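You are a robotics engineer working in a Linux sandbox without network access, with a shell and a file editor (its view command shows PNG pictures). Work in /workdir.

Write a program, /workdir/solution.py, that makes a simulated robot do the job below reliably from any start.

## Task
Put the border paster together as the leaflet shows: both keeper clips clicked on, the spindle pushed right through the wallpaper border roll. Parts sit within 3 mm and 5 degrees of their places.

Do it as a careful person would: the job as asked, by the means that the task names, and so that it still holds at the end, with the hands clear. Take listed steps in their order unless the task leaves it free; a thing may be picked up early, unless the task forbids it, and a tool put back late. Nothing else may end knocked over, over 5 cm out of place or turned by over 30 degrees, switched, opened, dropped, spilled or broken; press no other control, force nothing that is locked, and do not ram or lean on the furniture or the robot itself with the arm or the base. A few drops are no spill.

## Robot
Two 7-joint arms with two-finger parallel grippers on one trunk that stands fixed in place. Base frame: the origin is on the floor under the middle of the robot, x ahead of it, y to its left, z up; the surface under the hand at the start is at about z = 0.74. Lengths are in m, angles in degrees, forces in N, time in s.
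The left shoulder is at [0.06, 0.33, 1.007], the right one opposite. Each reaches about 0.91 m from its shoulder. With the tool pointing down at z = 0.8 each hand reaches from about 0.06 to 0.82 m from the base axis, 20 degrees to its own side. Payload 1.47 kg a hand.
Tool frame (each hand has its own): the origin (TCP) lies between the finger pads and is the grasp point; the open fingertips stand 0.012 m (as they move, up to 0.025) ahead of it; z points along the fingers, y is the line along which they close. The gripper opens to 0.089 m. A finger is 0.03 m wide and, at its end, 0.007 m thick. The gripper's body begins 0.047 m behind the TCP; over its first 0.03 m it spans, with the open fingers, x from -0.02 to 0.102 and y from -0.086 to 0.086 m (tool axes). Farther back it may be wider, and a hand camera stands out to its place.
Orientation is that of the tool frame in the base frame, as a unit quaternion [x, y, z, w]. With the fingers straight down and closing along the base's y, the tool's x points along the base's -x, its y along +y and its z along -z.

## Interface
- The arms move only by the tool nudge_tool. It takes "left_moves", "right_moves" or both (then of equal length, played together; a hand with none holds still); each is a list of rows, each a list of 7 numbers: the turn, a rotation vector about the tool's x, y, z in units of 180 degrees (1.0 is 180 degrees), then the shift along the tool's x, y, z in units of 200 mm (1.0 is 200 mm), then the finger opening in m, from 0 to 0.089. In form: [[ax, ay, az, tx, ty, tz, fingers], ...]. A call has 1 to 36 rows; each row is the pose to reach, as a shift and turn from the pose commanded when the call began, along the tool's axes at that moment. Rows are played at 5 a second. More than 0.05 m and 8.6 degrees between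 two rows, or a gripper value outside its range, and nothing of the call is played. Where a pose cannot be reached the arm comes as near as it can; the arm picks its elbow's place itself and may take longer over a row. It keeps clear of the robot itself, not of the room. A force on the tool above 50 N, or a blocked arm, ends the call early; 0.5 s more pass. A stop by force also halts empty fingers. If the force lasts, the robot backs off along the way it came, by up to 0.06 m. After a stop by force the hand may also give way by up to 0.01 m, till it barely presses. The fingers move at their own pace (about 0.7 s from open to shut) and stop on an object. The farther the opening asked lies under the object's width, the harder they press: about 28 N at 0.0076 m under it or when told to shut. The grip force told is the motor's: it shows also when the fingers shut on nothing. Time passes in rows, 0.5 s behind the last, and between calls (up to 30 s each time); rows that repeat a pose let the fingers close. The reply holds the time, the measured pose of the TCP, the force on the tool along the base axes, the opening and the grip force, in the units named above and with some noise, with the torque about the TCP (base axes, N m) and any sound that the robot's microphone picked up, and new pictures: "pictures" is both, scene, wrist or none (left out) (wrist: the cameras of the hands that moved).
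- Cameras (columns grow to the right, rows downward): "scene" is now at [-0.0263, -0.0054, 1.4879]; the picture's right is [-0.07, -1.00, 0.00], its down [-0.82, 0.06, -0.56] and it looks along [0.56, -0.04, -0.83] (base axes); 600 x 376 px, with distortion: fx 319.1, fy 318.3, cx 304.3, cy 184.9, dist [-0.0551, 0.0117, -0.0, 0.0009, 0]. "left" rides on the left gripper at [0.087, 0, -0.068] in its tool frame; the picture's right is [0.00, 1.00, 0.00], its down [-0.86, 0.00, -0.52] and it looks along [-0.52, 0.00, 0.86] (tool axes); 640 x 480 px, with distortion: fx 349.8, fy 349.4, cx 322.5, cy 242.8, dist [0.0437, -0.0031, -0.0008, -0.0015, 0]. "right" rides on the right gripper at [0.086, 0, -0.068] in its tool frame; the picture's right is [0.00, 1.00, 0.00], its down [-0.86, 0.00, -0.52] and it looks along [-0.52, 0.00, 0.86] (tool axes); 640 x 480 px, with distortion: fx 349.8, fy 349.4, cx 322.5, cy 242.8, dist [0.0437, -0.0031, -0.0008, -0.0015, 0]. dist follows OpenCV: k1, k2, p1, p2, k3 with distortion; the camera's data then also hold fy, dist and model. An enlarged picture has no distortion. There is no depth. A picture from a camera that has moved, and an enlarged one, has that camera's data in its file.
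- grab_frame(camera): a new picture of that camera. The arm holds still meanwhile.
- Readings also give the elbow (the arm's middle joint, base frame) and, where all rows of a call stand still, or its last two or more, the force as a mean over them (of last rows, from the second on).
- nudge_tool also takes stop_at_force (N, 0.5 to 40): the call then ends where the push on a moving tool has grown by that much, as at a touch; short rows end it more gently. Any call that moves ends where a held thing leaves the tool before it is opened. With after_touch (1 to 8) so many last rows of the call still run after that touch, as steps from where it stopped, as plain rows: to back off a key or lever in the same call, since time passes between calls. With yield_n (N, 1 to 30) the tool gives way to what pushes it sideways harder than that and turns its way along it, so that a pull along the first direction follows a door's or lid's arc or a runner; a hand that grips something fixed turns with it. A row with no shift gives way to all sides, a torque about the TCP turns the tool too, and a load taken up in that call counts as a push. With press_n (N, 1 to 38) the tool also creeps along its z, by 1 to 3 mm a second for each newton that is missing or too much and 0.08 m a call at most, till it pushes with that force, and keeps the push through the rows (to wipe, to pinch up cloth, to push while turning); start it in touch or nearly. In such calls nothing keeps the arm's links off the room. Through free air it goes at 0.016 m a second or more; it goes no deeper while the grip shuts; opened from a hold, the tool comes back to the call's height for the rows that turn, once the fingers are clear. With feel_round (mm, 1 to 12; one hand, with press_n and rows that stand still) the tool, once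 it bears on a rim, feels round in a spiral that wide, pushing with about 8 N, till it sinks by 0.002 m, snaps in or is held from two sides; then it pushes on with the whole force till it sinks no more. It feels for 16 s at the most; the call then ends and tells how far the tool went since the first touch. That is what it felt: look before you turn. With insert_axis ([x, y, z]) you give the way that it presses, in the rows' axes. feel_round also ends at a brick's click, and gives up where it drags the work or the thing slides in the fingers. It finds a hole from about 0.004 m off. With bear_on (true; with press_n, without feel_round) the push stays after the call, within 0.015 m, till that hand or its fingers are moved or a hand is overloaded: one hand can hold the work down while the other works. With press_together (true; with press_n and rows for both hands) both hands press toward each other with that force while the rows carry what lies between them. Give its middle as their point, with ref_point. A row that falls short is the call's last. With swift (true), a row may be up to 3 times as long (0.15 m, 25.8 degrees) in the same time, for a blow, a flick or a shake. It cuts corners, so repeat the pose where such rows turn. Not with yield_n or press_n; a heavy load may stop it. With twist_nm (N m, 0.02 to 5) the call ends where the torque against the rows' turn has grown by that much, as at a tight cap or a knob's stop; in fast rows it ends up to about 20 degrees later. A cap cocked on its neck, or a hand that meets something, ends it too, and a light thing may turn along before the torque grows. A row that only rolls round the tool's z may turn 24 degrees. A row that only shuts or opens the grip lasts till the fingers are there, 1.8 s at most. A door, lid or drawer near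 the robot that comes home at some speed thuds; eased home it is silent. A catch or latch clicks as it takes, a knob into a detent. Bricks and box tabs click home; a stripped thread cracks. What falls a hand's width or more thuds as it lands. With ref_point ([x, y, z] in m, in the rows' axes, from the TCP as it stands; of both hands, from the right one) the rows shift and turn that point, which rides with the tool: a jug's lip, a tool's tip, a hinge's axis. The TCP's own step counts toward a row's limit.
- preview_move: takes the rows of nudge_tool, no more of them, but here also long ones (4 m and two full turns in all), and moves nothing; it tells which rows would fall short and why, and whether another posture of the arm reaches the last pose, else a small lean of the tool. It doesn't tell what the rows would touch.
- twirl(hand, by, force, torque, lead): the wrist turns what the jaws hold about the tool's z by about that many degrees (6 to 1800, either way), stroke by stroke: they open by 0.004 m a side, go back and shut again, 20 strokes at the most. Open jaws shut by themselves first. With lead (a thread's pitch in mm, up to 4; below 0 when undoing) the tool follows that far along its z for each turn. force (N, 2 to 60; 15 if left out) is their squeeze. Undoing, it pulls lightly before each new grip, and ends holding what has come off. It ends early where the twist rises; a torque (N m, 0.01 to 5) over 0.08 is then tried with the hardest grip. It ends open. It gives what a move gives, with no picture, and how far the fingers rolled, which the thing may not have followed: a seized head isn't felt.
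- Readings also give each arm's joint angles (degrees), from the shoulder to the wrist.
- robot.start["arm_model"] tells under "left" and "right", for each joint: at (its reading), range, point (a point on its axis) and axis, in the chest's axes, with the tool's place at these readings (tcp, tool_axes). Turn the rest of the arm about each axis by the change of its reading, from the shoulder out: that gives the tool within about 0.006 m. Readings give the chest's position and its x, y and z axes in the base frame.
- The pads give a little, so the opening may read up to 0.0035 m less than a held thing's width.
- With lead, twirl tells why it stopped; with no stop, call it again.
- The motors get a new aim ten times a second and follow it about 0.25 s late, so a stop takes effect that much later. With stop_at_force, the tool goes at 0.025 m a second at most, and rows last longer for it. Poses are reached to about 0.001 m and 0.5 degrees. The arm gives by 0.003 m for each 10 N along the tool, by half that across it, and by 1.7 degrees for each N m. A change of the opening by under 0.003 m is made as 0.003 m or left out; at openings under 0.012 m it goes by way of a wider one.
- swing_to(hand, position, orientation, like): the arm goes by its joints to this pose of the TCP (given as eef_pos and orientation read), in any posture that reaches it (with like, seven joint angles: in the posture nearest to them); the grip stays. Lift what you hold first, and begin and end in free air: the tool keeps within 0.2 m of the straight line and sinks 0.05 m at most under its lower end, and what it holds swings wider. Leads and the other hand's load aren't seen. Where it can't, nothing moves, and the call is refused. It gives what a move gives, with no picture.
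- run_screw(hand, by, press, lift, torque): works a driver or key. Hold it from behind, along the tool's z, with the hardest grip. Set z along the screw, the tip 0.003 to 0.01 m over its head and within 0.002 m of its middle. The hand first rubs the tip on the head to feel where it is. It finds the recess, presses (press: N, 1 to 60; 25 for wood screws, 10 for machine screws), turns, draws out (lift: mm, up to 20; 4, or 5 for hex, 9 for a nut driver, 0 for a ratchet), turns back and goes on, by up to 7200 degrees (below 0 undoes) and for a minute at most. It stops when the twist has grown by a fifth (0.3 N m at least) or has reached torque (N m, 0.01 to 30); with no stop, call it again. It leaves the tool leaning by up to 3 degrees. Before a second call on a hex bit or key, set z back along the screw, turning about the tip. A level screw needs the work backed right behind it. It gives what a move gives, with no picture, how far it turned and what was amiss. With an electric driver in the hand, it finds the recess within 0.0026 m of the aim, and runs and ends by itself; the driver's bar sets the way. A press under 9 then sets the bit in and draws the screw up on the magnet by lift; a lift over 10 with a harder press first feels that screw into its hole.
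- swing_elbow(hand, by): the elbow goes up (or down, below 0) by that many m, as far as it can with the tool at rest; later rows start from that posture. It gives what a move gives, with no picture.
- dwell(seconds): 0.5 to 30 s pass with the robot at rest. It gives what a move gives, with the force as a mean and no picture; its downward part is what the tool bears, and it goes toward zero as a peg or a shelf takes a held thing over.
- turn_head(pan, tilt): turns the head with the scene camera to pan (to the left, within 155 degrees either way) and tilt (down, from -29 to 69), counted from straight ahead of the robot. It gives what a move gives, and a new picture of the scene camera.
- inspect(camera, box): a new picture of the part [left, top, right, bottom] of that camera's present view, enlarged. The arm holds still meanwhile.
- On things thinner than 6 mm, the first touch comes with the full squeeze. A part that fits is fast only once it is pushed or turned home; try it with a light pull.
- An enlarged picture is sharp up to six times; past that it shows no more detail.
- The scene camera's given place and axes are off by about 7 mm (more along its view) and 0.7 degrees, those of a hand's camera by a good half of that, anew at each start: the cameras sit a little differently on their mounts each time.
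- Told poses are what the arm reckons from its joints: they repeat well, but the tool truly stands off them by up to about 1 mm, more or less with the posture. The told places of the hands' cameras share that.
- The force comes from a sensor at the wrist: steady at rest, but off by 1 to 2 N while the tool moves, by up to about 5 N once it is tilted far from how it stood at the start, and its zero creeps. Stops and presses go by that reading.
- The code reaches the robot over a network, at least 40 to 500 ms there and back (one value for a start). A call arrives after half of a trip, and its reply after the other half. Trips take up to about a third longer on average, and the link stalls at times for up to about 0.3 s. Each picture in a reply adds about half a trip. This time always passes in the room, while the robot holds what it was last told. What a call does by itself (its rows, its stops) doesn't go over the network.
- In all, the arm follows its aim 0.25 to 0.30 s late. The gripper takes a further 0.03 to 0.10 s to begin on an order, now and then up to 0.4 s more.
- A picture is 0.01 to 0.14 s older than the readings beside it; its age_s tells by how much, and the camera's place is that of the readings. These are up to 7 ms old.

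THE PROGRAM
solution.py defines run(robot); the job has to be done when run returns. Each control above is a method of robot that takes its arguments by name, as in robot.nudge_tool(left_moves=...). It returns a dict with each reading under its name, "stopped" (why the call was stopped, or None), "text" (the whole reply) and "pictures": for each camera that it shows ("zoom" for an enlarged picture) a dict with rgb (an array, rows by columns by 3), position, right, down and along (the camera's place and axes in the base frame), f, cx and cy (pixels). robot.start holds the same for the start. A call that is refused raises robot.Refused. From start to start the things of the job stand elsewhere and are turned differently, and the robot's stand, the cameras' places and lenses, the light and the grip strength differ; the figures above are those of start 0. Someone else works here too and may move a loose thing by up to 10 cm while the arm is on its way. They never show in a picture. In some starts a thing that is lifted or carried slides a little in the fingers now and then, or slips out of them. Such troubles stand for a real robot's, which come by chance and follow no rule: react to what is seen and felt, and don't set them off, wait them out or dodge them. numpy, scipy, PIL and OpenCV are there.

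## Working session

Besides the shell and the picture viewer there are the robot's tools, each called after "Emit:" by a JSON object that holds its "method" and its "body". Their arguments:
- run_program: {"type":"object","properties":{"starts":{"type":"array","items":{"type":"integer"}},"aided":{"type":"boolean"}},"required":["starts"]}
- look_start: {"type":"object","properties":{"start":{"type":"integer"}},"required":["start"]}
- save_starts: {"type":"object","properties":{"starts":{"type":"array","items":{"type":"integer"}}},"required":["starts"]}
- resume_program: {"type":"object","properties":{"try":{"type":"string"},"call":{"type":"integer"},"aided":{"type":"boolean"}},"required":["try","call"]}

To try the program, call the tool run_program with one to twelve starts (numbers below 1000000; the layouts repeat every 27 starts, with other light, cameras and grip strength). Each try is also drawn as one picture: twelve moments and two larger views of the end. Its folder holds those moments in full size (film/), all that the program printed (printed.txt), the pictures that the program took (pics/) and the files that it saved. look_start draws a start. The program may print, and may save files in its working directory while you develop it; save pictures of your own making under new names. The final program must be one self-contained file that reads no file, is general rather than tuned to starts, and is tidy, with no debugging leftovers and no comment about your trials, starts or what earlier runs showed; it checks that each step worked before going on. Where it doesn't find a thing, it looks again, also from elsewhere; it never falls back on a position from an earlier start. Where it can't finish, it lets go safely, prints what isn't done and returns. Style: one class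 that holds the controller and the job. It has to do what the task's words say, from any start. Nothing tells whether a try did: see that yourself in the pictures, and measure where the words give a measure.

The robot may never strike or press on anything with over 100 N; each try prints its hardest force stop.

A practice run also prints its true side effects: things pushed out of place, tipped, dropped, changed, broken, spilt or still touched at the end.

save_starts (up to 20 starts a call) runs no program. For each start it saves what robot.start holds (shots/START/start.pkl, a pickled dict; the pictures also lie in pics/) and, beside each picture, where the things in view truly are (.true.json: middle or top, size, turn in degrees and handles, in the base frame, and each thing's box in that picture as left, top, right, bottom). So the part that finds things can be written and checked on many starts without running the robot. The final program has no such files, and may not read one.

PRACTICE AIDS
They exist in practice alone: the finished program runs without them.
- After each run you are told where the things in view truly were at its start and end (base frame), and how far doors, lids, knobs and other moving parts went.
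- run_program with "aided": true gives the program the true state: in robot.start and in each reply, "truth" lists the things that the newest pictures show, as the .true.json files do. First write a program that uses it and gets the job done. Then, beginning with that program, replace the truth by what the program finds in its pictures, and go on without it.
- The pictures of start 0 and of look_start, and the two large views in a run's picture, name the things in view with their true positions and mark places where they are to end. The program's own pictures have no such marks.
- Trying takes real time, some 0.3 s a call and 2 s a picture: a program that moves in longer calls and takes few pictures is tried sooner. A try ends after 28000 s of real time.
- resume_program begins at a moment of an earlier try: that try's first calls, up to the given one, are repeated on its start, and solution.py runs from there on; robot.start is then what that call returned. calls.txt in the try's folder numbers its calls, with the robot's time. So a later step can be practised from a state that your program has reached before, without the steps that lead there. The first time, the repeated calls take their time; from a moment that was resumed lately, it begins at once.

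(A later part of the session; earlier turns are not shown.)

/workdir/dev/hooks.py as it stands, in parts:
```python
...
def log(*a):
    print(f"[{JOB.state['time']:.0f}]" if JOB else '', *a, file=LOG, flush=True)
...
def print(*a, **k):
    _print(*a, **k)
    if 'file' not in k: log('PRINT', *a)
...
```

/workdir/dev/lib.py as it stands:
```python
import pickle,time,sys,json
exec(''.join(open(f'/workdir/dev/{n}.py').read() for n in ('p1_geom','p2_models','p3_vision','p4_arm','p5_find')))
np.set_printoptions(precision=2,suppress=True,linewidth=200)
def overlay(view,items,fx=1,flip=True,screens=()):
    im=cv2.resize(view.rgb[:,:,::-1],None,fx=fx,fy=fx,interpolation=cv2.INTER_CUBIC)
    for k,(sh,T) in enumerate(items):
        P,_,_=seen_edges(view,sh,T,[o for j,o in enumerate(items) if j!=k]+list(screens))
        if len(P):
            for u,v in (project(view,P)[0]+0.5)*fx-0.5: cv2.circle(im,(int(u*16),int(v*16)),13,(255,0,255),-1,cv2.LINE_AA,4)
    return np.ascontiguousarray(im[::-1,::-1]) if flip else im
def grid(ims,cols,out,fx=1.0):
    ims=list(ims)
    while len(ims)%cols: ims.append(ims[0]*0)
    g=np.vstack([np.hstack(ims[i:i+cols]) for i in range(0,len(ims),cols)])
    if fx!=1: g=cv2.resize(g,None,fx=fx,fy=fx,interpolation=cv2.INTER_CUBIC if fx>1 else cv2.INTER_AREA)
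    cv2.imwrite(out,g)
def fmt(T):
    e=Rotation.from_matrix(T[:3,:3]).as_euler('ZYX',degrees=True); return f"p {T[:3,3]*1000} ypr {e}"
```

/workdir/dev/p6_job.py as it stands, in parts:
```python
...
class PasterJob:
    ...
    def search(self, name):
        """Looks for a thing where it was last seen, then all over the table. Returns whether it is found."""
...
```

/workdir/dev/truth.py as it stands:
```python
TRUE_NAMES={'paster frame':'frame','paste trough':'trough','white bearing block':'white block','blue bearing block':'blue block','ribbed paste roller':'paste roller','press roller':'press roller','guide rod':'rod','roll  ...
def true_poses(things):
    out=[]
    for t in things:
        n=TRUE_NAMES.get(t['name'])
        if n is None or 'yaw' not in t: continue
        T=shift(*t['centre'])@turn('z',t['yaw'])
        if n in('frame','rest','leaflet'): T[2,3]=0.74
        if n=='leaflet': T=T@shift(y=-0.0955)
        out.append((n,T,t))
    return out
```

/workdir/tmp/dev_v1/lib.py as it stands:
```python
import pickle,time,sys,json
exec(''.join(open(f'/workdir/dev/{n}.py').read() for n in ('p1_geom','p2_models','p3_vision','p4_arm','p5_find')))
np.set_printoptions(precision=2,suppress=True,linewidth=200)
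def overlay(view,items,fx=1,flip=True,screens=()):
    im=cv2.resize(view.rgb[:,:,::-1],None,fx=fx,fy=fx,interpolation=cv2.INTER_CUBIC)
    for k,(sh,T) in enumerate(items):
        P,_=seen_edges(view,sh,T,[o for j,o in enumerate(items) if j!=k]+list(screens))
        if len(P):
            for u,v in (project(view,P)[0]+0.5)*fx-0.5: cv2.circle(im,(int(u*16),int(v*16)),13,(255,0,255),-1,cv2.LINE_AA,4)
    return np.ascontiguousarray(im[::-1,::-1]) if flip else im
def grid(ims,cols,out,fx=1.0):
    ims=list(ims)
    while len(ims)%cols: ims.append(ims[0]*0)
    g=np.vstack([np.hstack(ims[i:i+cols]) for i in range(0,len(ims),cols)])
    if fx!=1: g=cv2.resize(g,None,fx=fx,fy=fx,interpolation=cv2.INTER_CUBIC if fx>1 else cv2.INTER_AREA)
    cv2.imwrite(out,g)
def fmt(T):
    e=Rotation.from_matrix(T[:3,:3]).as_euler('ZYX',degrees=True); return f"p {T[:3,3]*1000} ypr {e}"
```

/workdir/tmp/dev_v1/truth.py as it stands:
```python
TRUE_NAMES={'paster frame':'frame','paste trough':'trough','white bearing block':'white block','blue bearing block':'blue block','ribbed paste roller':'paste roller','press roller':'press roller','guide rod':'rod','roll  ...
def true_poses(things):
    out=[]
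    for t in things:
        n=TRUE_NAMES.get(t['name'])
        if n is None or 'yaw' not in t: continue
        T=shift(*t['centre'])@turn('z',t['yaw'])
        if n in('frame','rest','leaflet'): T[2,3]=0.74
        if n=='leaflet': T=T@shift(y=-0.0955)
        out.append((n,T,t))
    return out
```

```bash
cd /workdir && python3 - <<'E'
import glob,re,collections
d=collections.defaultdict(list)
for f in sorted(glob.glob('runs/0[12]*/log.txt')):
    if int(f[5:8])<17: continue
    cur=None
    for l in open(f):
        m=re.search(r'STEP ([a-z ]+?)( \d)? #',l)
        if m: cur=m.group(1)
        m=re.search(r'(fitted|NOTSEEN) ([\d.]+)/(\d+) (\[.*?\]) true',l)
        if m and m.group(1)=='fitted': d[cur].append((float(m.group(2)),int(m.group(3))))
for k,v in d.items(): print(k,len(v),sorted(v)[:12], 'median',sorted(v)[len(v)//2])
E
python3 dev/rv.py 022_start141 488 490 492
```

```text
trough 21 [(0.74, 369), (0.8, 338), (0.81, 339), (0.83, 306), (0.85, 332), (0.87, 338), (0.87, 340), (0.87, 345), (0.89, 358), (0.89, 380), (0.9, 341), (0.91, 338)] median (0.9, 341)
white block 37 [(0.79, 154), (0.82, 121), (0.82, 143), (0.84, 128), (0.85, 129), (0.85, 147), (0.85, 155), (0.86, 147), (0.87, 143), (0.88, 148), (0.88, 182), (0.9, 135)] median (0.93, 158)
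paste roller 17 [(0.84, 274), (0.85, 261), (0.85, 262), (0.86, 264), (0.86, 271), (0.87, 265), (0.88, 275), (0.88, 276), (0.89, 265), (0.89, 266), (0.89, 276), (0.9, 271)] median (0.89, 265)
blue block 30 [(0.85, 309), (0.89, 301), (0.9, 297), (0.91, 292), (0.91, 295), (0.92, 279), (0.92, 282), (0.92, 291), (0.92, 305), (0.93, 258), (0.93, 268), (0.93, 279)] median (0.95, 281)
press roller 15 [(0.82, 232), (0.83, 238), (0.85, 227), (0.86, 245), (0.87, 231), (0.87, 246), (0.87, 247), (0.88, 242), (0.89, 238), (0.89, 243), (0.89, 244), (0.89, 247)] median (0.88, 242)
clip 29 [(0.81, 506), (0.89, 225), (0.92, 205), (0.93, 205), (0.94, 227), (0.95, 226), (0.96, 226), (0.96, 226), (0.96, 226), (0.96, 226), (0.96, 227), (0.96, 227)] median (0.97, 226)
wiper 13 [(0.83, 342), (0.84, 336), (0.86, 342), (0.88, 352), (0.9, 305), (0.9, 341), (0.93, 340), (0.93, 357), (0.94, 347), (0.95, 338), (0.96, 341), (0.96, 342)] median (0.93, 340)
rod 13 [(0.57, 189), (0.79, 182), (0.86, 194), (0.86, 196), (0.86, 199), (0.88, 182), (0.89, 174), (0.89, 199), (0.9, 192), (0.91, 192), (0.92, 199), (0.93, 197)] median (0.89, 174)
roll 13 [(0.75, 406), (0.77, 408), (0.77, 410), (0.77, 410), (0.77, 411), (0.78, 406), (0.79, 410), (0.8, 334), (0.81, 329), (0.81, 417), (0.83, 414), (0.84, 410)] median (0.79, 410)
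spindle 12 [(0.83, 35), (0.83, 36), (0.84, 38), (0.85, 34), (0.85, 34), (0.9, 55), (0.92, 36), (0.97, 34), (1.0, 34), (1.0, 34), (1.0, 36), (1.0, 37)] median (0.92, 36)Traceback (most recent call last):
  File "/workdir/dev/rv.py", line 28, in <module>
    raw=a.endswith('r'); v=V[int(a.rstrip('r'))]
                           ~^^^^^^^^^^^^^^^^^^^^
KeyError: 490
```

View /workdir/tmp/v.png

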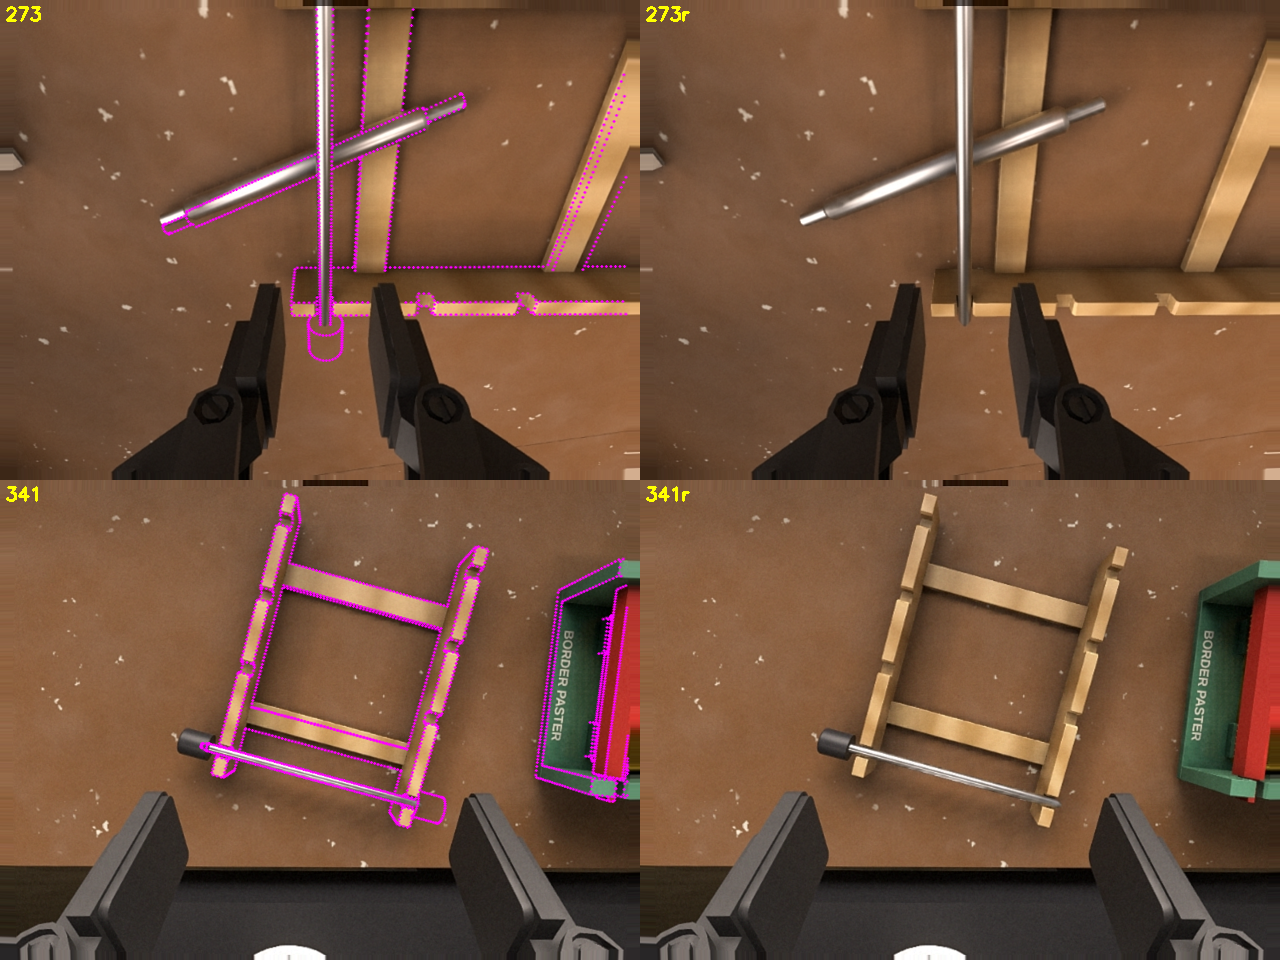

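```bash
cd /workdir && python3 -c "
import pickle
print([v['n'] for v in pickle.load(open('runs/022_start141/views.pkl','rb')) if 480<v['n']<505])"; python3 dev/rv.py 022_start141 488r 492 492r 495r
```

```text
[488, 492, 495, 498]
```

View /workdir/tmp/v.png

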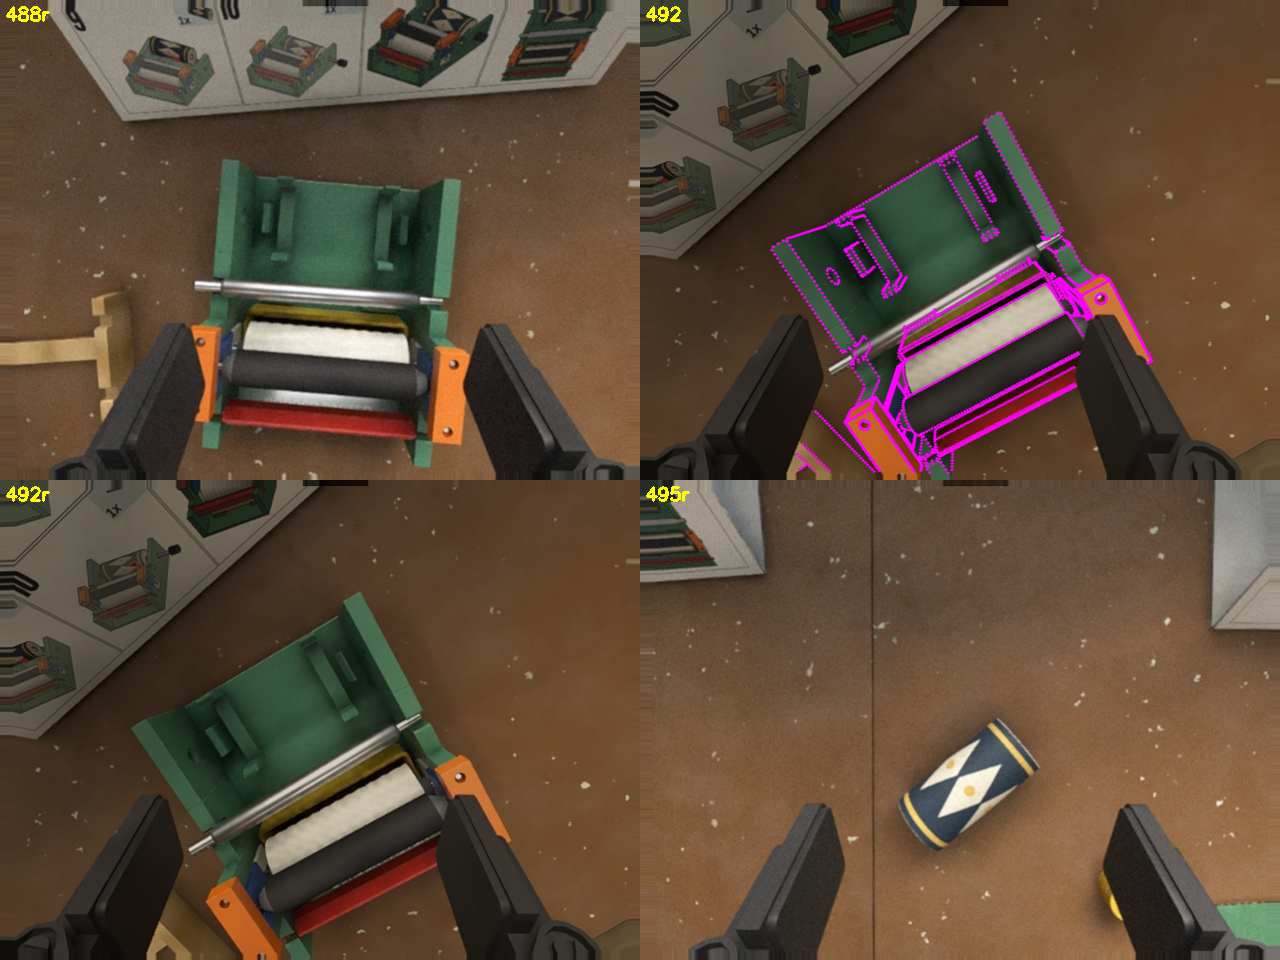

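```bash
cd /workdir && cat dev/p2_models.py dev/p4_arm.py
```

```text
# The frame's axes: x across to the spindle knob's side, y to the back, z up from the table.
WALL_X, TOWER_Y, WIPER_Y, ROD_Y, ROLL_Y = 78.0, -34.9, -82.8, 16.2, 68.0
FLOOR_Z, SLOT_Z, POST_Z, WIPER_Z, ROD_Z, HOLE_Z = 7.0, 35.1, 93.1, 45.1, 55.5, 44.0
REST_NOTCHES = (-95.0, -25.0, 35.0, 95.0)
REST_AXLE_Z = 32.0
# Thinner shafts are bright steel. Their flanks mirror the table, so they are drawn as thin as they look.
STEEL_RADIUS, STEEL_GIRTH = 6.0, 1.33


def upright(xs, front, back, foot, top, bevel_front=0.0, bevel_back=0.0):
    return bar(xs, [(front, foot), (back, foot), (back, top - bevel_back), (back - bevel_back, top),
                    (front + bevel_front, top), (front, top - bevel_front)])


def frame_model():
    xs, low, high, end = (72.05, 83.9), 65.2, 71.1, 104.8
    side = [upright(xs, -end, WIPER_Y - 3, 0, low, 0, 1.5),
            upright(xs, WIPER_Y - 3, WIPER_Y + 3, 0, WIPER_Z),
            upright(xs, WIPER_Y + 3, TOWER_Y - 27.9, 0, low, 1.5),
            upright(xs, TOWER_Y - 27.9, TOWER_Y - 12.55, 0, POST_Z, 0, 1.5),
            upright(xs, TOWER_Y - 12.55, TOWER_Y + 12.55, 0, SLOT_Z),
            upright(xs, TOWER_Y + 12.55, TOWER_Y + 27.9, 0, POST_Z, 1.5),
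            upright(xs, TOWER_Y + 27.9, ROD_Y - 4.5, 0, high, 0, 1.2),
            upright(xs, ROD_Y - 4.5, ROD_Y + 4.5, 0, ROD_Z),
            upright(xs, ROD_Y + 4.5, end, 0, high, 1.2),
            box((36.1, 47.9), (ROLL_Y - 28, ROLL_Y + 28), (FLOOR_Z, 17.3)),
            upright((ROLL_Y - 12, ROLL_Y + 12), 54.5, 58.4, FLOOR_Z, 33, 3)[:, [1, 0, 2]],
            upright((TOWER_Y - 12, TOWER_Y + 12), 66, 71.1, FLOOR_Z, 14.1, 2.7)[:, [1, 0, 2]]]
    side += mirrored([upright((36.1, 47.9), ROLL_Y + 28, ROLL_Y + 32.8, FLOOR_Z, 45.4, 2.8)], 1, ROLL_Y)
    side += mirrored([upright((30, 59.9), TOWER_Y + 28.6, TOWER_Y + 33.7, FLOOR_Z, 14.1, 2.6)], 1, TOWER_Y)
    pins = [lathe([(0, 2.5), (8.7, 2.5), (9.9, 1.5)], [(9.9, 1.5)], shift(x * MM, y * MM, POST_Z * MM) @ turn("y", -90))
            for x in (-WALL_X, WALL_X) for y in (TOWER_Y - 20.5, TOWER_Y + 20.5)]
    mouths = lathe([], [(xs[1], 6.5), (-xs[0], 6.5)], shift(0, ROLL_Y * MM, HOLE_Z * MM))
    return model(mirrored(side, 0) + [box((-xs[0], xs[0]), (-end, end), (0, FLOOR_Z))], pins + [mouths], 3.0)


def block_model(height):
    top, foot, seat = height / 2 - 0.2, 0.2 - height / 2, height / 2 - 11
    half = [upright((-6.5, 6.5), 4.45, 11.9, foot, top, 1.3)]
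    half += mirrored([upright((6.5, 9.35), 4.45, 15.85, foot, top, 1.3)], 0)
    return model(mirrored(half, 1) + [box((-9.35, 9.35), (-4.45, 4.45), (foot, seat))], step=1.0)


def trough_model():
    zs = (-16.4, 16.4)
    long_wall = np.array([(side * x, y, z) for side in (-1, 1) for x, y in ((65.2, 25.2), (62.7, 27.7)) for z in zs])
    return model(mirrored([long_wall], 1) + mirrored([box((62.6, 65.2), (-25.2, 25.2), zs)], 0)
                 + [box((-62.6, 62.6), (-25.2, 25.2), (zs[0], -14))])


def roller_model(radius):
    half = [(60, radius), (60, 9.5), (68, 5), (68, 3.1), (91, 3.1)]
    return model(lathes=[lathe(both_ends(half), both_ends([(60, radius), (68, 5), (91, 3.1)]))])


def rest_model():
    ends = [-114.8] + [y + side for y in REST_NOTCHES for side in (-4.6, 4.6)] + [114.8]
    rail = [box((73, 82.9), ys, (0, 27.8 if index % 2 else 35.7)) for index, ys in enumerate(zip(ends, ends[1:]))]
    return model(mirrored(rail, 0) + [box((-73, 73), (y - 9.85, y + 9.85), (0, 5.8)) for y in (-60, 65)], step=3.0)


def clip_model():
    holes = [lathe([], [(x, 3.0) for x in (-5.8, 5.8)], shift(y=y * MM) @ turn("y", -90)) for y in (-20.5, 20.5)]
    return model([box((-8.92, 8.92), (-27.85, 27.85), (-5.8, 5.8))], holes, 1.0)


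def wiper_model():
    blade = [(-7, -9.8), (7, -9.8), (7, 1.8), (1, 9.8), (-1, 9.8), (-7, 1.8)]
    return model([bar((-70.5, 70.5), blade)] + mirrored([box((70.5, 88.7), (-2.4, 2.4), (-9.8, 1.8))], 0))


def turned_model(profile, rings, pose=np.eye(4)):
    return model(lathes=[lathe(profile, rings, pose)])


def pinch(axis, width, depth, x=0.0, y=0.0, z=0.0, cost=0.0):
    """A way to hold a thing: the axis to close along, and how far the fingertips go past a point of it."""
    return SimpleNamespace(axis="xyz".index(axis), width=width * MM, least=width * MM, depth=depth * MM,
                           point=np.array([x, y, z]) * MM, cost=cost)


def kind(shape, colour, count=1, pinches=(), slide=0.0, lead=0.0, axle_heights=(), two_way=True):
    """A sort of thing. Those with axle heights are round about x; two-way ones may be turned end for end.

    slide is how far a grip may lie off its point, lead how far above its place a part first meets the frame.
    """
    return SimpleNamespace(shape=shape, colour=colour, count=count, pinches=pinches, slide=slide * MM,
                           lead=lead * MM, axle_heights=np.array(axle_heights) * MM, round=bool(axle_heights),
                           twins=[turn("z", 0), turn("z", 180)][:1 + two_way], knob=None)


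def make_kinds():
    rod = both_ends([(69, 5.2), (71, 4), (71, 3.1), (89, 3.1)])
    spindle = [(-101, 1.5), (-96, 3.1), (78, 3.1), (78, 10.7), (100, 10.7)]
    roll_rings = both_ends([(42.6, 26.5), (47.4, 26.5), (53, 26.5), (53, 8)])
    kinds = {
        "leaflet": kind(model([bar((-212, 212), [(0, 0), (152, 264), (191, 0)])], step=8.0), "printed", two_way=False),
        "frame": kind(frame_model(), "green", two_way=False,
                      pinches=[pinch("x", 11.9, 8, x, y, z, cost) for x in (-WALL_X, WALL_X)
                               for y, z, cost in ((60, 64, 0), (-107, 57, 0.3))]),
        "rest": kind(rest_model(), "wood", two_way=False),
        "trough": kind(trough_model(), "yellow", 1, [pinch("y", 55.4, 4), pinch("z", 32.8, 4)], 30, 8),
        "paste roller": kind(roller_model(21.8), "pale", 1, [pinch("y", 43.6, 6)], 20, 14,
                             (21.8, REST_AXLE_Z)),
        "roll": kind(turned_model([(-53, 26.5), (53, 26.5)], roll_rings), "printed", 1,
                     [pinch("y", 53, 8)], 10, 8, (26.5,)),
        "press roller": kind(roller_model(12), "dark", 1, [pinch("y", 24, 8)], 20, 14, (12, REST_AXLE_Z)),
        "wiper": kind(wiper_model(), "red", 1, [pinch("y", 14, 3, z=-4), pinch("z", 19.6, 4)], 30, 20),
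        "pot": kind(turned_model([(-15, 20), (15, 20)], [(-15, 20), (15, 20)], turn("y", -90)), "yellow"),
        "spindle": kind(turned_model(spindle, [(-101, 1.5), (-96, 3.1), (78, 10.7), (100, 10.7)]), "grey", 1,
                        [pinch("y", 21.6, 6, x=97.5), pinch("y", 7.8, 4, x=10)], 0, 0, (7, REST_AXLE_Z), False),
        "rod": kind(turned_model(rod, both_ends([(71, 4), (89, 3.1)])), "grey", 1, [pinch("y", 13.8, 4.5)],
                    40, 16, (10, REST_AXLE_Z)),
        "clip": kind(clip_model(), "orange", 2,
                     [pinch("x", 17.8, 3.5), pinch("y", 55.7, 3.5, cost=3), pinch("z", 11.6, 5)], 8, 10),
        "blue block": kind(block_model(33.5), "blue", 2,
                           [pinch("x", 18.7, 1), pinch("y", 31.7, 4), pinch("z", 33.1, 4)], 7, 35),
        "white block": kind(block_model(24), "pale", 2,
                            [pinch("x", 18.7, 4), pinch("y", 31.7, 4), pinch("z", 23.6, 4)], 7, 59)}
    kinds["spindle"].knob = turned_model(spindle[-2:], spindle[-2:])
    for name, sort in kinds.items():
        sort.name = name
    return kinds


def make_steps():
    """The leaflet's steps: each part's name and its place in the frame."""
    def single(name, y, z, x=0.0):
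        return [(name, shift(x * MM, y * MM, z * MM))]

    def pair(name, z):
        return single(name, TOWER_Y, z, -WALL_X) + single(name, TOWER_Y, z, WALL_X)

    return (single("trough", TOWER_Y, 24) + pair("white block", 47.7) + single("paste roller", TOWER_Y, 52)
            + pair("blue block", 76.6) + single("press roller", TOWER_Y, 85.7) + pair("clip", 100)
            + single("wiper", WIPER_Y, 55.8) + single("rod", ROD_Y, 60) + single("roll", ROLL_Y, 44)
            + single("spindle", ROLL_Y, HOLE_Z, 5.8))


# ---------------------------------------------------------------- the arm and its gripper

WIDE_OPEN = 0.089
DOWN = turn("y", 180)
CAMERA_MOUNT = shift(0.0865, 0, -0.068) @ turn("y", -31.15) @ turn("z", 90)


def tip_reach(opening):
    """How far the fingertips stand ahead of the tool's origin; they swing on 55 mm links."""
    return np.sqrt(0.055 ** 2 - (opening / 2 - 0.009) ** 2) - 0.0303


def finger_model(opening):
    y, tip = opening / 2 / MM, tip_reach(opening) / MM
    outline = ((13.2, tip - 0.85), (14.6, tip - 2.25), (14.6, tip - 38))
    pad = np.array([(side * x, face, z) for side in (-1, 1) for face in (y, y + 2) for x, z in outline])
    return model(mirrored([pad, box((-14.6, 14.6), (y + 2, y + 7.6), (tip - 39.1, tip)),
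                           box((-7.5, 7.5), (y + 7.6, y + 13.3), (tip - 36, tip - 10.4))], 1), step=1.0)


def link_model(opening):
    y, tip = opening / 2 / MM, tip_reach(opening) / MM
    outline = [(y + 2, tip - 37), (y + 18, tip - 37), (y + 44, tip - 64), (y - 2, tip - 64)]
    return model(mirrored([bar((-14, 14), outline)], 1), step=8.0)


def hand_boxes(wide, narrow):
    """Boxes (low and high corner, one side of y) round a hand that moves between two openings, with room to spare."""
    inner, outer = narrow / 2 / MM, wide / 2 / MM
    back, tip = sorted(tip_reach(np.array([wide, narrow])) / MM)
    return np.array([[(-15.8, inner, back - 40), (15.8, outer + 8.2, tip + 1.5)],
                     [(-9, inner, back - 40), (9, outer + 14.5, tip - 9)],
                     [(-17, inner, back - 52), (17, outer + 23, tip - 36)],
                     [(-17, inner - 1, back - 60), (17, outer + 33, tip - 43)],
                     [(-19, inner - 2, -110), (19, 55 + 0.77 * outer, tip - 53)],
                     [(-23, -1, -84), (27, 52, -44)],
                     [(-62, -1, -330), (50, 60, -78)],
                     [(71, -1, -104), (106, 18, -62)],
                     [(27, -1, -140), (100, 14, -80)]]) * MM


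def room_in(boxes, points):
    """The least gap between points and boxes that lie on both sides of y."""
    if not len(points):
        return np.inf
    points = np.c_[points[:, 0], np.abs(points[:, 1]), points[:, 2]].T[:, :, None]
    gaps = [np.maximum(boxes[:, 0, axis] - points[axis], points[axis] - boxes[:, 1, axis]) for axis in range(3)]
    return np.maximum(np.maximum(gaps[0], gaps[1]), gaps[2]).min()


def lowest(boxes, pose):
    up = pose[2, :3]
    return pose[2, 3] + (np.minimum(boxes[:, 0] * up, boxes[:, 1] * up)[:, [0, 2]].sum(axis=1)
                         - abs(up[1]) * boxes[:, 1, 1]).min()


def make_arm(description, chest):
    tool = shift(*(chest + description["tcp"]))
    tool[:3, :3] = Rotation.from_matrix(np.array(description["tool_axes"]).T).as_matrix()
    return SimpleNamespace(points=chest + description["point"], axes=unit(np.array(description["axis"])), tool=tool,
                           zero=np.array(description["at"]), limits=np.array(description["range"]))


def arm_chain(arm, joints):
    """The tool's pose at these joint angles, and the joints' points and axes."""
    pose, points, axes = np.eye(4), [], []
    for point, axis, change in zip(arm.points, arm.axes, (joints - arm.zero) * DEG):
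        points.append(apply(pose, point))
        axes.append(pose[:3, :3] @ axis)
        step = twist(np.r_[axis * change, 0, 0, 0])
        pose = pose @ at(step, point - apply(step, point))
    return pose @ arm.tool, np.array(points), np.array(axes)


def solve_joints(arm, pose, joints, fixed=()):
    """Joint angles for a tool pose, found from those given; None if there are none."""
    joints = np.array(joints, float)
    free = [index for index in range(7) if index not in fixed]
    for step in range(25):
        reached, points, axes = arm_chain(arm, joints)
        spin = cv2.Rodrigues(pose[:3, :3] @ reached[:3, :3].T)[0][:, 0]
        miss = np.r_[pose[:3, 3] - reached[:3, 3], 0.3 * spin]
        if np.linalg.norm(miss) < 0.5 * MM:
            return np.r_[joints[:6], (joints[6] + 180) % 360 - 180]
        if step == 0:
            joints[6] += spin @ axes[6] / DEG
        else:
            slopes = np.c_[np.cross(axes, reached[:3, 3] - points), 0.3 * axes][free]
            change = np.linalg.solve(slopes @ slopes.T + 1e-4 * np.eye(len(free)), slopes @ miss) / DEG
            joints[free] += change * min(1, 25 / np.abs(change).max())
    return None


def leeway(arm, joints):
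    """Degrees left to the nearest joint limit or to a stretched elbow."""
    if joints is None:
        return 0.0
    return min((joints - arm.limits[:, 0]).min(), (arm.limits[:, 1] - joints).min(), joints[3] - 20)


def posture(arm, pose, near=None):
    """Joint angles for a tool pose, or None: those that follow on from near ones, or else with the elbow on top."""
    wrist = apply(pose, [0, 0, -0.24]) - arm.points[0]
    if not 0.16 < np.linalg.norm(wrist) < 0.735:
        return None
    joints = None if near is None else solve_joints(arm, pose, near)
    if leeway(arm, joints) <= 7:
        joints = solve_joints(arm, pose, [heading(wrist) * arm.axes[0, 2], 15, 0, 100, 0, 70, 0], (2,))
    return joints if leeway(arm, joints) > 7 else None


def between(start, end, step):
    """Poses along the straight way from start to end, at most step apart."""
    spin = untwist(end @ inverse(start))[:3]
    way = end[:3, 3] - start[:3, 3]
    count = int(max(np.linalg.norm(way) / step, np.linalg.norm(spin) / DEG / min(8, step / MM))) + 1
    return [at(twist(np.r_[spin * share, 0, 0, 0]) @ start, start[:3, 3] + way * share)
            for share in np.arange(1, count + 1) / count]


def raised(pose, by):
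    return shift(z=by) @ pose


def backed(tool, by):
    """A tool pose drawn back as nearly upward as the faces of its pads allow."""
    return shift(*(by * unit([0, 0, 1] - tool[2, 1] * tool[:3, 1]))) @ tool


def camera_pose(target, bearing, slope, distance):
    """The tool pose whose camera sees the target from this distance, looking along bearing and down by slope."""
    camera = turn("z", bearing) @ turn("y", slope + 8 - 90 + 31.15) @ DOWN @ CAMERA_MOUNT
    sight = apply(turn("z", bearing) @ turn("y", slope), [distance, 0, 0])
    return at(camera, target - sight) @ inverse(CAMERA_MOUNT)


def gap_between(first, second):
    """The distance between two poses, a degree of turn counting as two millimetres."""
    error = untwist(inverse(first) @ second)
    return np.hypot(np.linalg.norm(error[3:]), np.linalg.norm(error[:3]) / DEG * 2 * MM)


def nearby(tool, cloud):
    """The cloud's points round the hand, in the tool's axes."""
    points = apply(inverse(tool), cloud)
    return points[(np.abs(points[:, 0]) < 0.14) & (np.abs(points[:, 1]) < 0.13) & (points[:, 2] < 0.06)]


def solve_mount(sightings, frame):
    """The camera's mount and the frame's pose, from views with the frame's pose in each and the fingers."""
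    def unpack(values):
        return CAMERA_MOUNT @ twist(values[:6]), shift(*values[6:9]) @ turn("z", values[9] / DEG)

    def misses(values):
        mount, pose = unpack(values)
        errors = [untwist(inverse(view.tool) @ pose @ inverse(mount @ seen)) / ([0.08 * DEG] * 3 + [0.4 * MM] * 3)
                  for view, seen in sightings]
        errors += [untwist(mount @ seen) / ([0.3 * DEG] * 3 + [0.3 * MM] * 3) for seen in fingers]
        return np.concatenate(errors + [values[:6] / ([0.5 * DEG] * 3 + [4 * MM] * 3)])

    fingers = []
    values = np.r_[np.zeros(6), frame[:3, 3], heading(frame[:, 0]) * DEG]
    values = least_squares(misses, values, x_scale=1e-3, loss="soft_l1").x
    for view, _ in sightings:
        camera = unpack(values)[0]
        close = SimpleNamespace(**{**vars(view), "pose": camera, "screens": []})
        fit = fit_edges([close], view.screens[0][0], np.eye(4), [0.1 * DEG] * 3 + [1 * MM] * 3, 1.5 * MM)
        if fit.share > 0.45:
            fingers.append(inverse(camera) @ fit.pose)
    return unpack(least_squares(misses, values, x_scale=1e-3, loss="soft_l1").x)


# ---------------------------------------------------------------- grips

PICK_GAPS = (0.024, 0.013, 0.007)
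PUT_GAPS = (0.008, 0.005)
SPINDLE_RUN = 0.192
TUMBLE_DROP = 0.004


def leans(kind, pose):
    """Poses, each with a cost, that are all the same to a thing: a round one may be taken from aside."""
    if not kind.round:
        return [(0.0, pose)]
    level = pose @ turn("x", -np.arctan2(pose[2, 1], pose[2, 2]) / DEG)
    return [(abs(lean) / 10, level @ turn("x", lean)) for lean in (0, 12, -12, 25, -25)]


def alike(kind, pose):
    """The same, with the thing turned end for end too; the cheapest first."""
    return sorted((choice for twin in kind.twins for choice in leans(kind, pose @ twin)), key=lambda choice: choice[0])


def grips(kind, pose):
    """Ways to hold a thing that lies so, the best first: cost, pinch, and the thing's pose in the tool's axes."""
    found = []
    for pinch in kind.pinches:
        closing, slant = np.eye(3)[pinch.axis], abs(pose[2, pinch.axis])
        if slant > 0.72:
            continue
        steepest = np.argmax(np.abs(pose[2, :3]) * (1 - closing))
        inward = -np.sign(pose[2, steepest]) * np.eye(3)[steepest]
        across = np.cross(closing, inward)
        slides = kind.slide * np.array([0, 0.5, -0.5, 1, -1, 1.6, -1.6]) if kind.slide else [0]
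        shallower = [less for less in (0, 2 * MM, 4 * MM) if not kind.round or pinch.depth - less > 2.4 * MM]
        for side, tilt, less, slide in itertools.product((1, -1), (0, 15, -15, 30, -30, 45, -45, 60), shallower, slides):
            axes = np.eye(4)
            axes[:3, :3] = np.column_stack([side * across, side * closing, inward])
            corner = 15 * MM * np.sin(tilt * DEG)
            tips = pinch.point + inward * (pinch.depth - less - abs(corner)) + across * (side * corner + slide)
            grip = inverse(at(axes @ turn("y", tilt), tips) @ shift(z=-tip_reach(pinch.width)))
            if room_in(hand_boxes(pinch.width, pinch.width)[5:], apply(grip, kind.shape.skin)) > 0:
                lever = abs(pinch.point @ across + slide) / MM
                cost = pinch.cost + 5 * slant + abs(tilt) / 13 + less / MM / 3 + min(lever / 15, 2.5)
                found.append((cost + 3 * (abs(slide) > kind.slide), pinch, grip))
    return sorted(found, key=lambda choice: choice[0])


def rough_grips(kind, pose):
    """Grips from above that close along any line, on edges if need be. They serve to fetch a part from a tight spot."""
    found, least = [], min(pinch.width for pinch in kind.pinches)
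    for yaw, aside, depth in itertools.product(range(0, 360, 15), (0, 9 * MM, -9 * MM), (4 * MM, 1 * MM)):
        axes = at(turn("z", yaw) @ DOWN, pose[:3, 3]) @ shift(aside, 0, depth)
        x, y, z = apply(inverse(axes) @ pose, kind.shape.skin).T
        ys = y[(np.abs(x) < 16 * MM) & (z < 2 * MM)]
        if len(ys) and np.ptp(ys) < 0.07:
            tool = axes @ shift(0, (ys.min() + ys.max()) / 2, -tip_reach(least))
            cost = 12 + (np.ptp(ys) + abs(aside) - 2 * depth) / (8 * MM)
            found.append((cost, SimpleNamespace(axis=None, width=np.ptp(ys), least=least), inverse(tool) @ pose))
    return sorted(found, key=lambda choice: choice[0])


def meeting_pose(pose, side, height):
    """Where a part that lies on its side is handed over: that side faces the giver, its top the other hand."""
    meeting = shift(0.42, 0, height) @ turn("x", 45 * side)
    return meeting if pose[2, 1] * side > 0 else meeting @ turn("z", 180)


def drags(pinches):
    """Yields ways to drag the frame, the shortest first: a pinch, and a path in the frame's own axes.

    Held by one wall the frame follows like a trailer. So it is only drawn along
    the line to the hand, and turned about a point beyond its middle.
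    """
    def effort(way):
        return way[0].cost + abs(way[1]) + abs(way[2]) / 500 + abs(way[3])

    pulls = np.arange(-3, 4) * 0.04
    choices = itertools.product(pinches, pulls, range(-135, 136, 15), pulls)
    for pinch, before, degrees, after in sorted(choices, key=effort):
        if degrees or (before and not after):
            line = unit(pinch.point * [1, 1, 0])
            pivot, path = shift(*(-0.057 * line)), [np.eye(4)]
            for step, count in ((shift(*(np.sign(before) * 0.02 * line)), abs(before) / 0.02),
                                (pivot @ turn("z", np.sign(degrees) * 7.5) @ inverse(pivot), abs(degrees) / 7.5),
                                (shift(*(np.sign(after) * 0.02 * line)), abs(after) / 0.02)):
                for _ in range(round(count)):
                    path.append(path[-1] @ step)
            yield pinch, path
```

```bash
cd /workdir && cat dev/st.py; ls runs/022_start137/*.pkl runs/022_start139/state_[56]*; python3 dev/rv.py 022_start137 188 188r 197r 206r
```

```text
# load a saved state into a job without robot
exec(open('/workdir/dev/lib.py').read()); exec(open('/workdir/dev/p6_job.py').read())
def load_state(run, n):
    d, left, _ = pickle.load(open(f'/workdir/runs/{run}/state_{n}.pkl', 'rb'))
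    job = PasterJob.__new__(PasterJob); vars(job).update(d)
    old = job.kinds; job.kinds = make_kinds()
    job.roster = {n: job.kinds[k.name] for n, k in job.roster.items()}
    for t in job.things.values(): t.kind = job.kinds[t.kind.name]
    job.frame.kind.shape.riders = [(p.kind.shape, p.place) for p in job.fitted()]
    return job, [(job.kinds[k], p) for k, p in make_steps()][-left:]
def plan_picture(job, out='/workdir/tmp/v.png', extra=(), s=900):
    im = np.full((int(0.95 * s), int(1.4 * s), 3), 255, np.uint8)
    px = lambda p: np.c_[(0.7 - p[:, 1]) * s, (1.0 - p[:, 0]) * s]
    for t in list(job.things.values()) + list(extra):
        for so in t.kind.shape.solids: cv2.polylines(im, [cv2.convexHull(px(apply(t.pose, so)).astype(np.int32))], True, (0, 0, 255) if t.lost else (0, 0, 0), 1)
        cv2.putText(im, t.name, tuple(px(t.pose[None, :3, 3])[0].astype(int).tolist()), 0, 0.4, (200, 0, 0))
    for a in job.arms.values(): cv2.circle(im, tuple(px(a.points[:1])[0].astype(int).tolist()), 6, (0, 150, 0), -1)
    g = np.array([(x, y) for x in np.arange(0, 1, .02) for y in np.arange(-.7, .7, .02)])
    for p in g:
        if job.worktop is not None and job.on_worktop(p[None]): cv2.circle(im, tuple(px(p[None])[0].astype(int).tolist()), 1, (180, 180, 180), -1)
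    cv2.imwrite(out, im)
runs/022_start137/state_119.pkl
runs/022_start137/state_134.pkl
runs/022_start137/state_167.pkl
runs/022_start137/state_178.pkl
runs/022_start137/state_188.pkl
runs/022_start137/state_197.pkl
runs/022_start137/state_38.pkl
runs/022_start137/state_58.pkl
runs/022_start137/state_78.pkl
runs/022_start137/state_98.pkl
runs/022_start137/views.pkl
runs/022_start139/state_512.pkl
runs/022_start139/state_530.pkl
runs/022_start139/state_548.pkl
runs/022_start139/state_561.pkl
runs/022_start139/state_576.pkl
runs/022_start139/state_594.pkl
runs/022_start139/state_612.pkl
```

View /workdir/tmp/v.png

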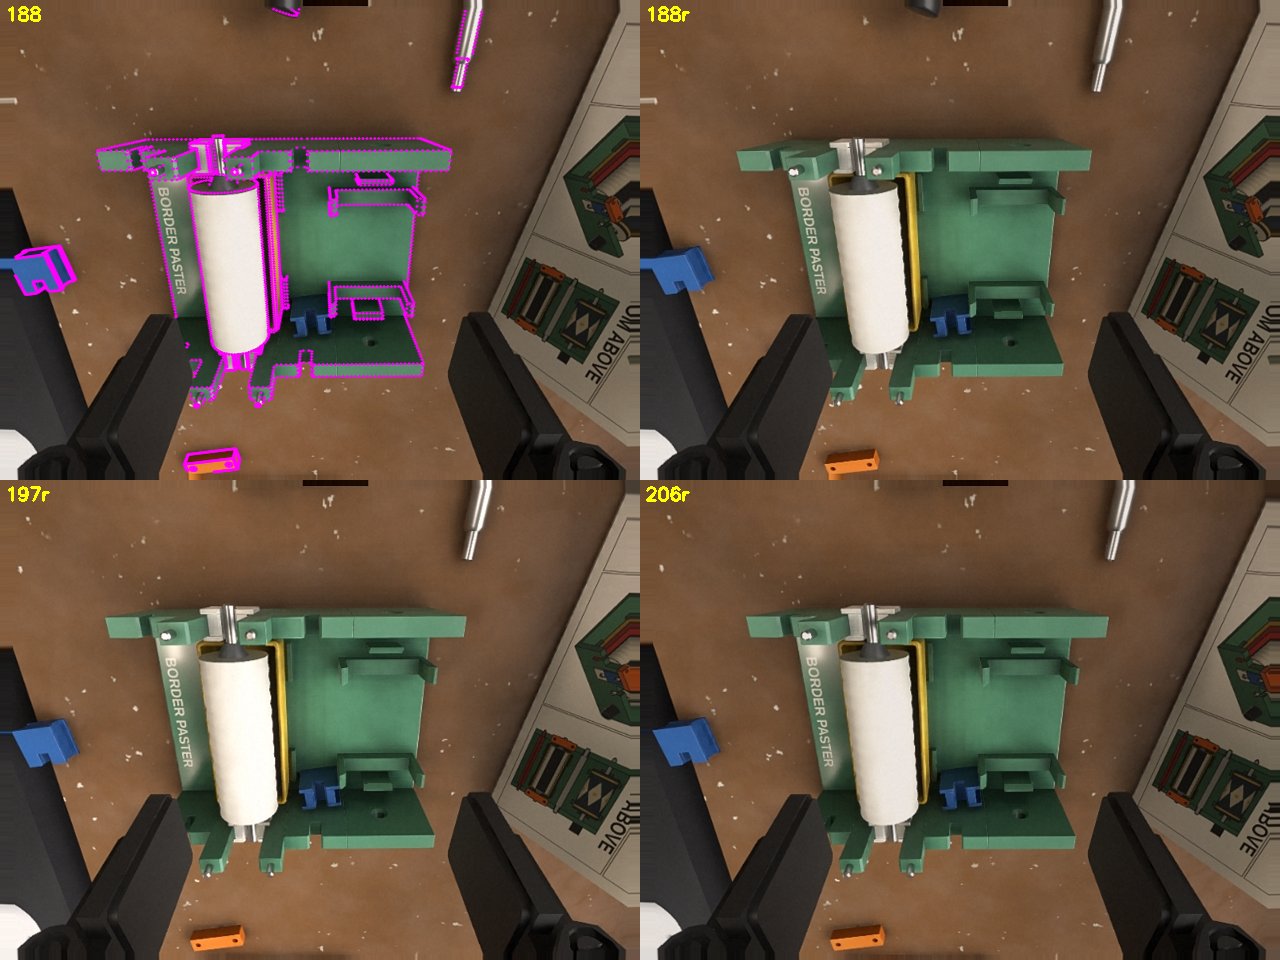

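```bash
cd /workdir && for f in runs/01[3-9]*/log.txt runs/02*/log.txt; do if ! grep -q DROP $f; then n=$(grep -c "STEP" $f); s=$(grep -B4 -E "slipped" $f | grep -E "took|slipped|held" | cut -c1-120); echo "$f steps $n"; [ -n "$s" ] && echo "$s"; fi; done 2>/dev/null | awk '{printf "%s\n",$0}' | grep -v "steps 0" | head -90
```

```text
runs/013_start0/log.txt steps 18
[203]   took right cost 1.2 tilt 12 gaps 24/8 g 43.7 F 27.6 q [58, 13, 0, 140, -25, 22, -18]
[203]    #106 stop stopped in row 4 (right hand): the held thing left the tool; the commanded pose is now the [-0.2, 0.3
[205] PRINT Setback: the paste roller slipped out of the fingers.
runs/013_start5/log.txt steps 17
runs/013_start9/log.txt steps 7
runs/015_start54/log.txt steps 14
[606]   #224 held 0.61/188 slid [0.7, 0.7, -0.9] frame [-2.8, -0.2, -1.5, -0.0, -0.0, -1.4] off [5.8, -1.9, 24.2, 0.6, 0
[615]    #227 stop stopped in row 1 (right hand): the held thing left the tool; the commanded pose is now the [0.1, -0.3
[616] PRINT Setback: the clip 1 slipped out of the fingers.
[659]   took right cost 2.1 tilt 1 gaps 24/8 g 18.0 F 25.6 q [46, 22, 0, 105, -2, 53, 48]
[659]    #235 stop stopped in row 4 (right hand): the held thing left the tool; the commanded pose is now the [-0.5, -0.
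[661] PRINT Setback: the clip 1 slipped out of the fingers.
runs/015_start55/log.txt steps 13
runs/015_start57/log.txt steps 1
runs/015_start59/log.txt steps 1
runs/015_start68/log.txt steps 10
[452]   took left cost 1.9 tilt 0 gaps 24/8 g 18.0 F 27.6 q [67, 36, 0, 101, 0, 44, -80]
[453]    #207 stop stopped in row 3 (left hand): the held thing left the tool; the commanded pose is now the  [-0.1, 0.0
[455] PRINT Setback: the clip 1 slipped out of the fingers.
runs/015_start71/log.txt steps 9
runs/016_start57/log.txt steps 7
runs/016_start59/log.txt steps 14
runs/016_start63/log.txt steps 13
runs/016_start64/log.txt steps 10
[501]   took right cost 2.3 tilt 15 gaps 24/8 g 18.2 F 25.1 q [24, 20, 0, 110, 19, 45, 102]
[503]    #238 stop stopped in row 3 (right hand): the held thing left the tool; the commanded pose is now the [0.3, 0.7,
[504] PRINT Setback: the clip 1 slipped out of the fingers.
runs/016_start66/log.txt steps 13
runs/016_start72/log.txt steps 16
[652]   took left cost 0.1 tilt 1 gaps 24/8 g 11.2 F 24.5 q [4, 41, 0, 92, 1, 49, -145]
[652]    #362 stop stopped in row 3 (left hand): the held thing left the tool; the commanded pose is now the  [-0.6, -0.
[653] PRINT Setback: the rod slipped out of the fingers.
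runs/019_start83/log.txt steps 13
runs/019_start85/log.txt steps 14
runs/019_start87/log.txt steps 14
runs/019_start88/log.txt steps 13
runs/019_start89/log.txt steps 1
[110]   took right cost 0.5 tilt 0 gaps 24/8 g 56.2 F 26.2 q [31, 3, 0, 151, 0, 26, 112]
[113]    #46 stop stopped (right hand): the held thing left the tool; the commanded pose is now the measured [-0.9, 0.3,
[117] PRINT Setback: the trough slipped out of the fingers.
runs/019_start92/log.txt steps 19
runs/021_start111/log.txt steps 14
runs/021_start116/log.txt steps 14
runs/021_start121/log.txt steps 13
runs/021_start123/log.txt steps 13
runs/021_start124/log.txt steps 13
runs/021_start127/log.txt steps 26
```

```bash
cd /workdir && grep -A60 "STEP wiper" runs/022_start139/log.txt | grep -E "feel|took|ASIDE|miss" | cut -c1-200; sed -n 588,594p runs/022_start139/calls.txt | cut -c1-260; python3 dev/rv.py 022_start139 573 576 586 589
```

```text
[1059]   took right cost 3.1 tilt 0 gaps 24/5 g 13.9 F 28.8 q [10, 27, 0, 116, 0, 37, 10]
[1180] PRINT Setback: the fingers missed the wiper.
[1235] PRINT Setback: the fingers missed the wiper.
[1310] PRINT Setback: the fingers missed the wiper.
588 1162.9 s nudge_tool
589 1163.0 s grab_frame
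590 1171.5 s nudge_tool
591 1175.0 s nudge_tool
592 1176.9 s nudge_tool
593 1178.1 s nudge_tool
594 1179.5 s nudge_tool
```

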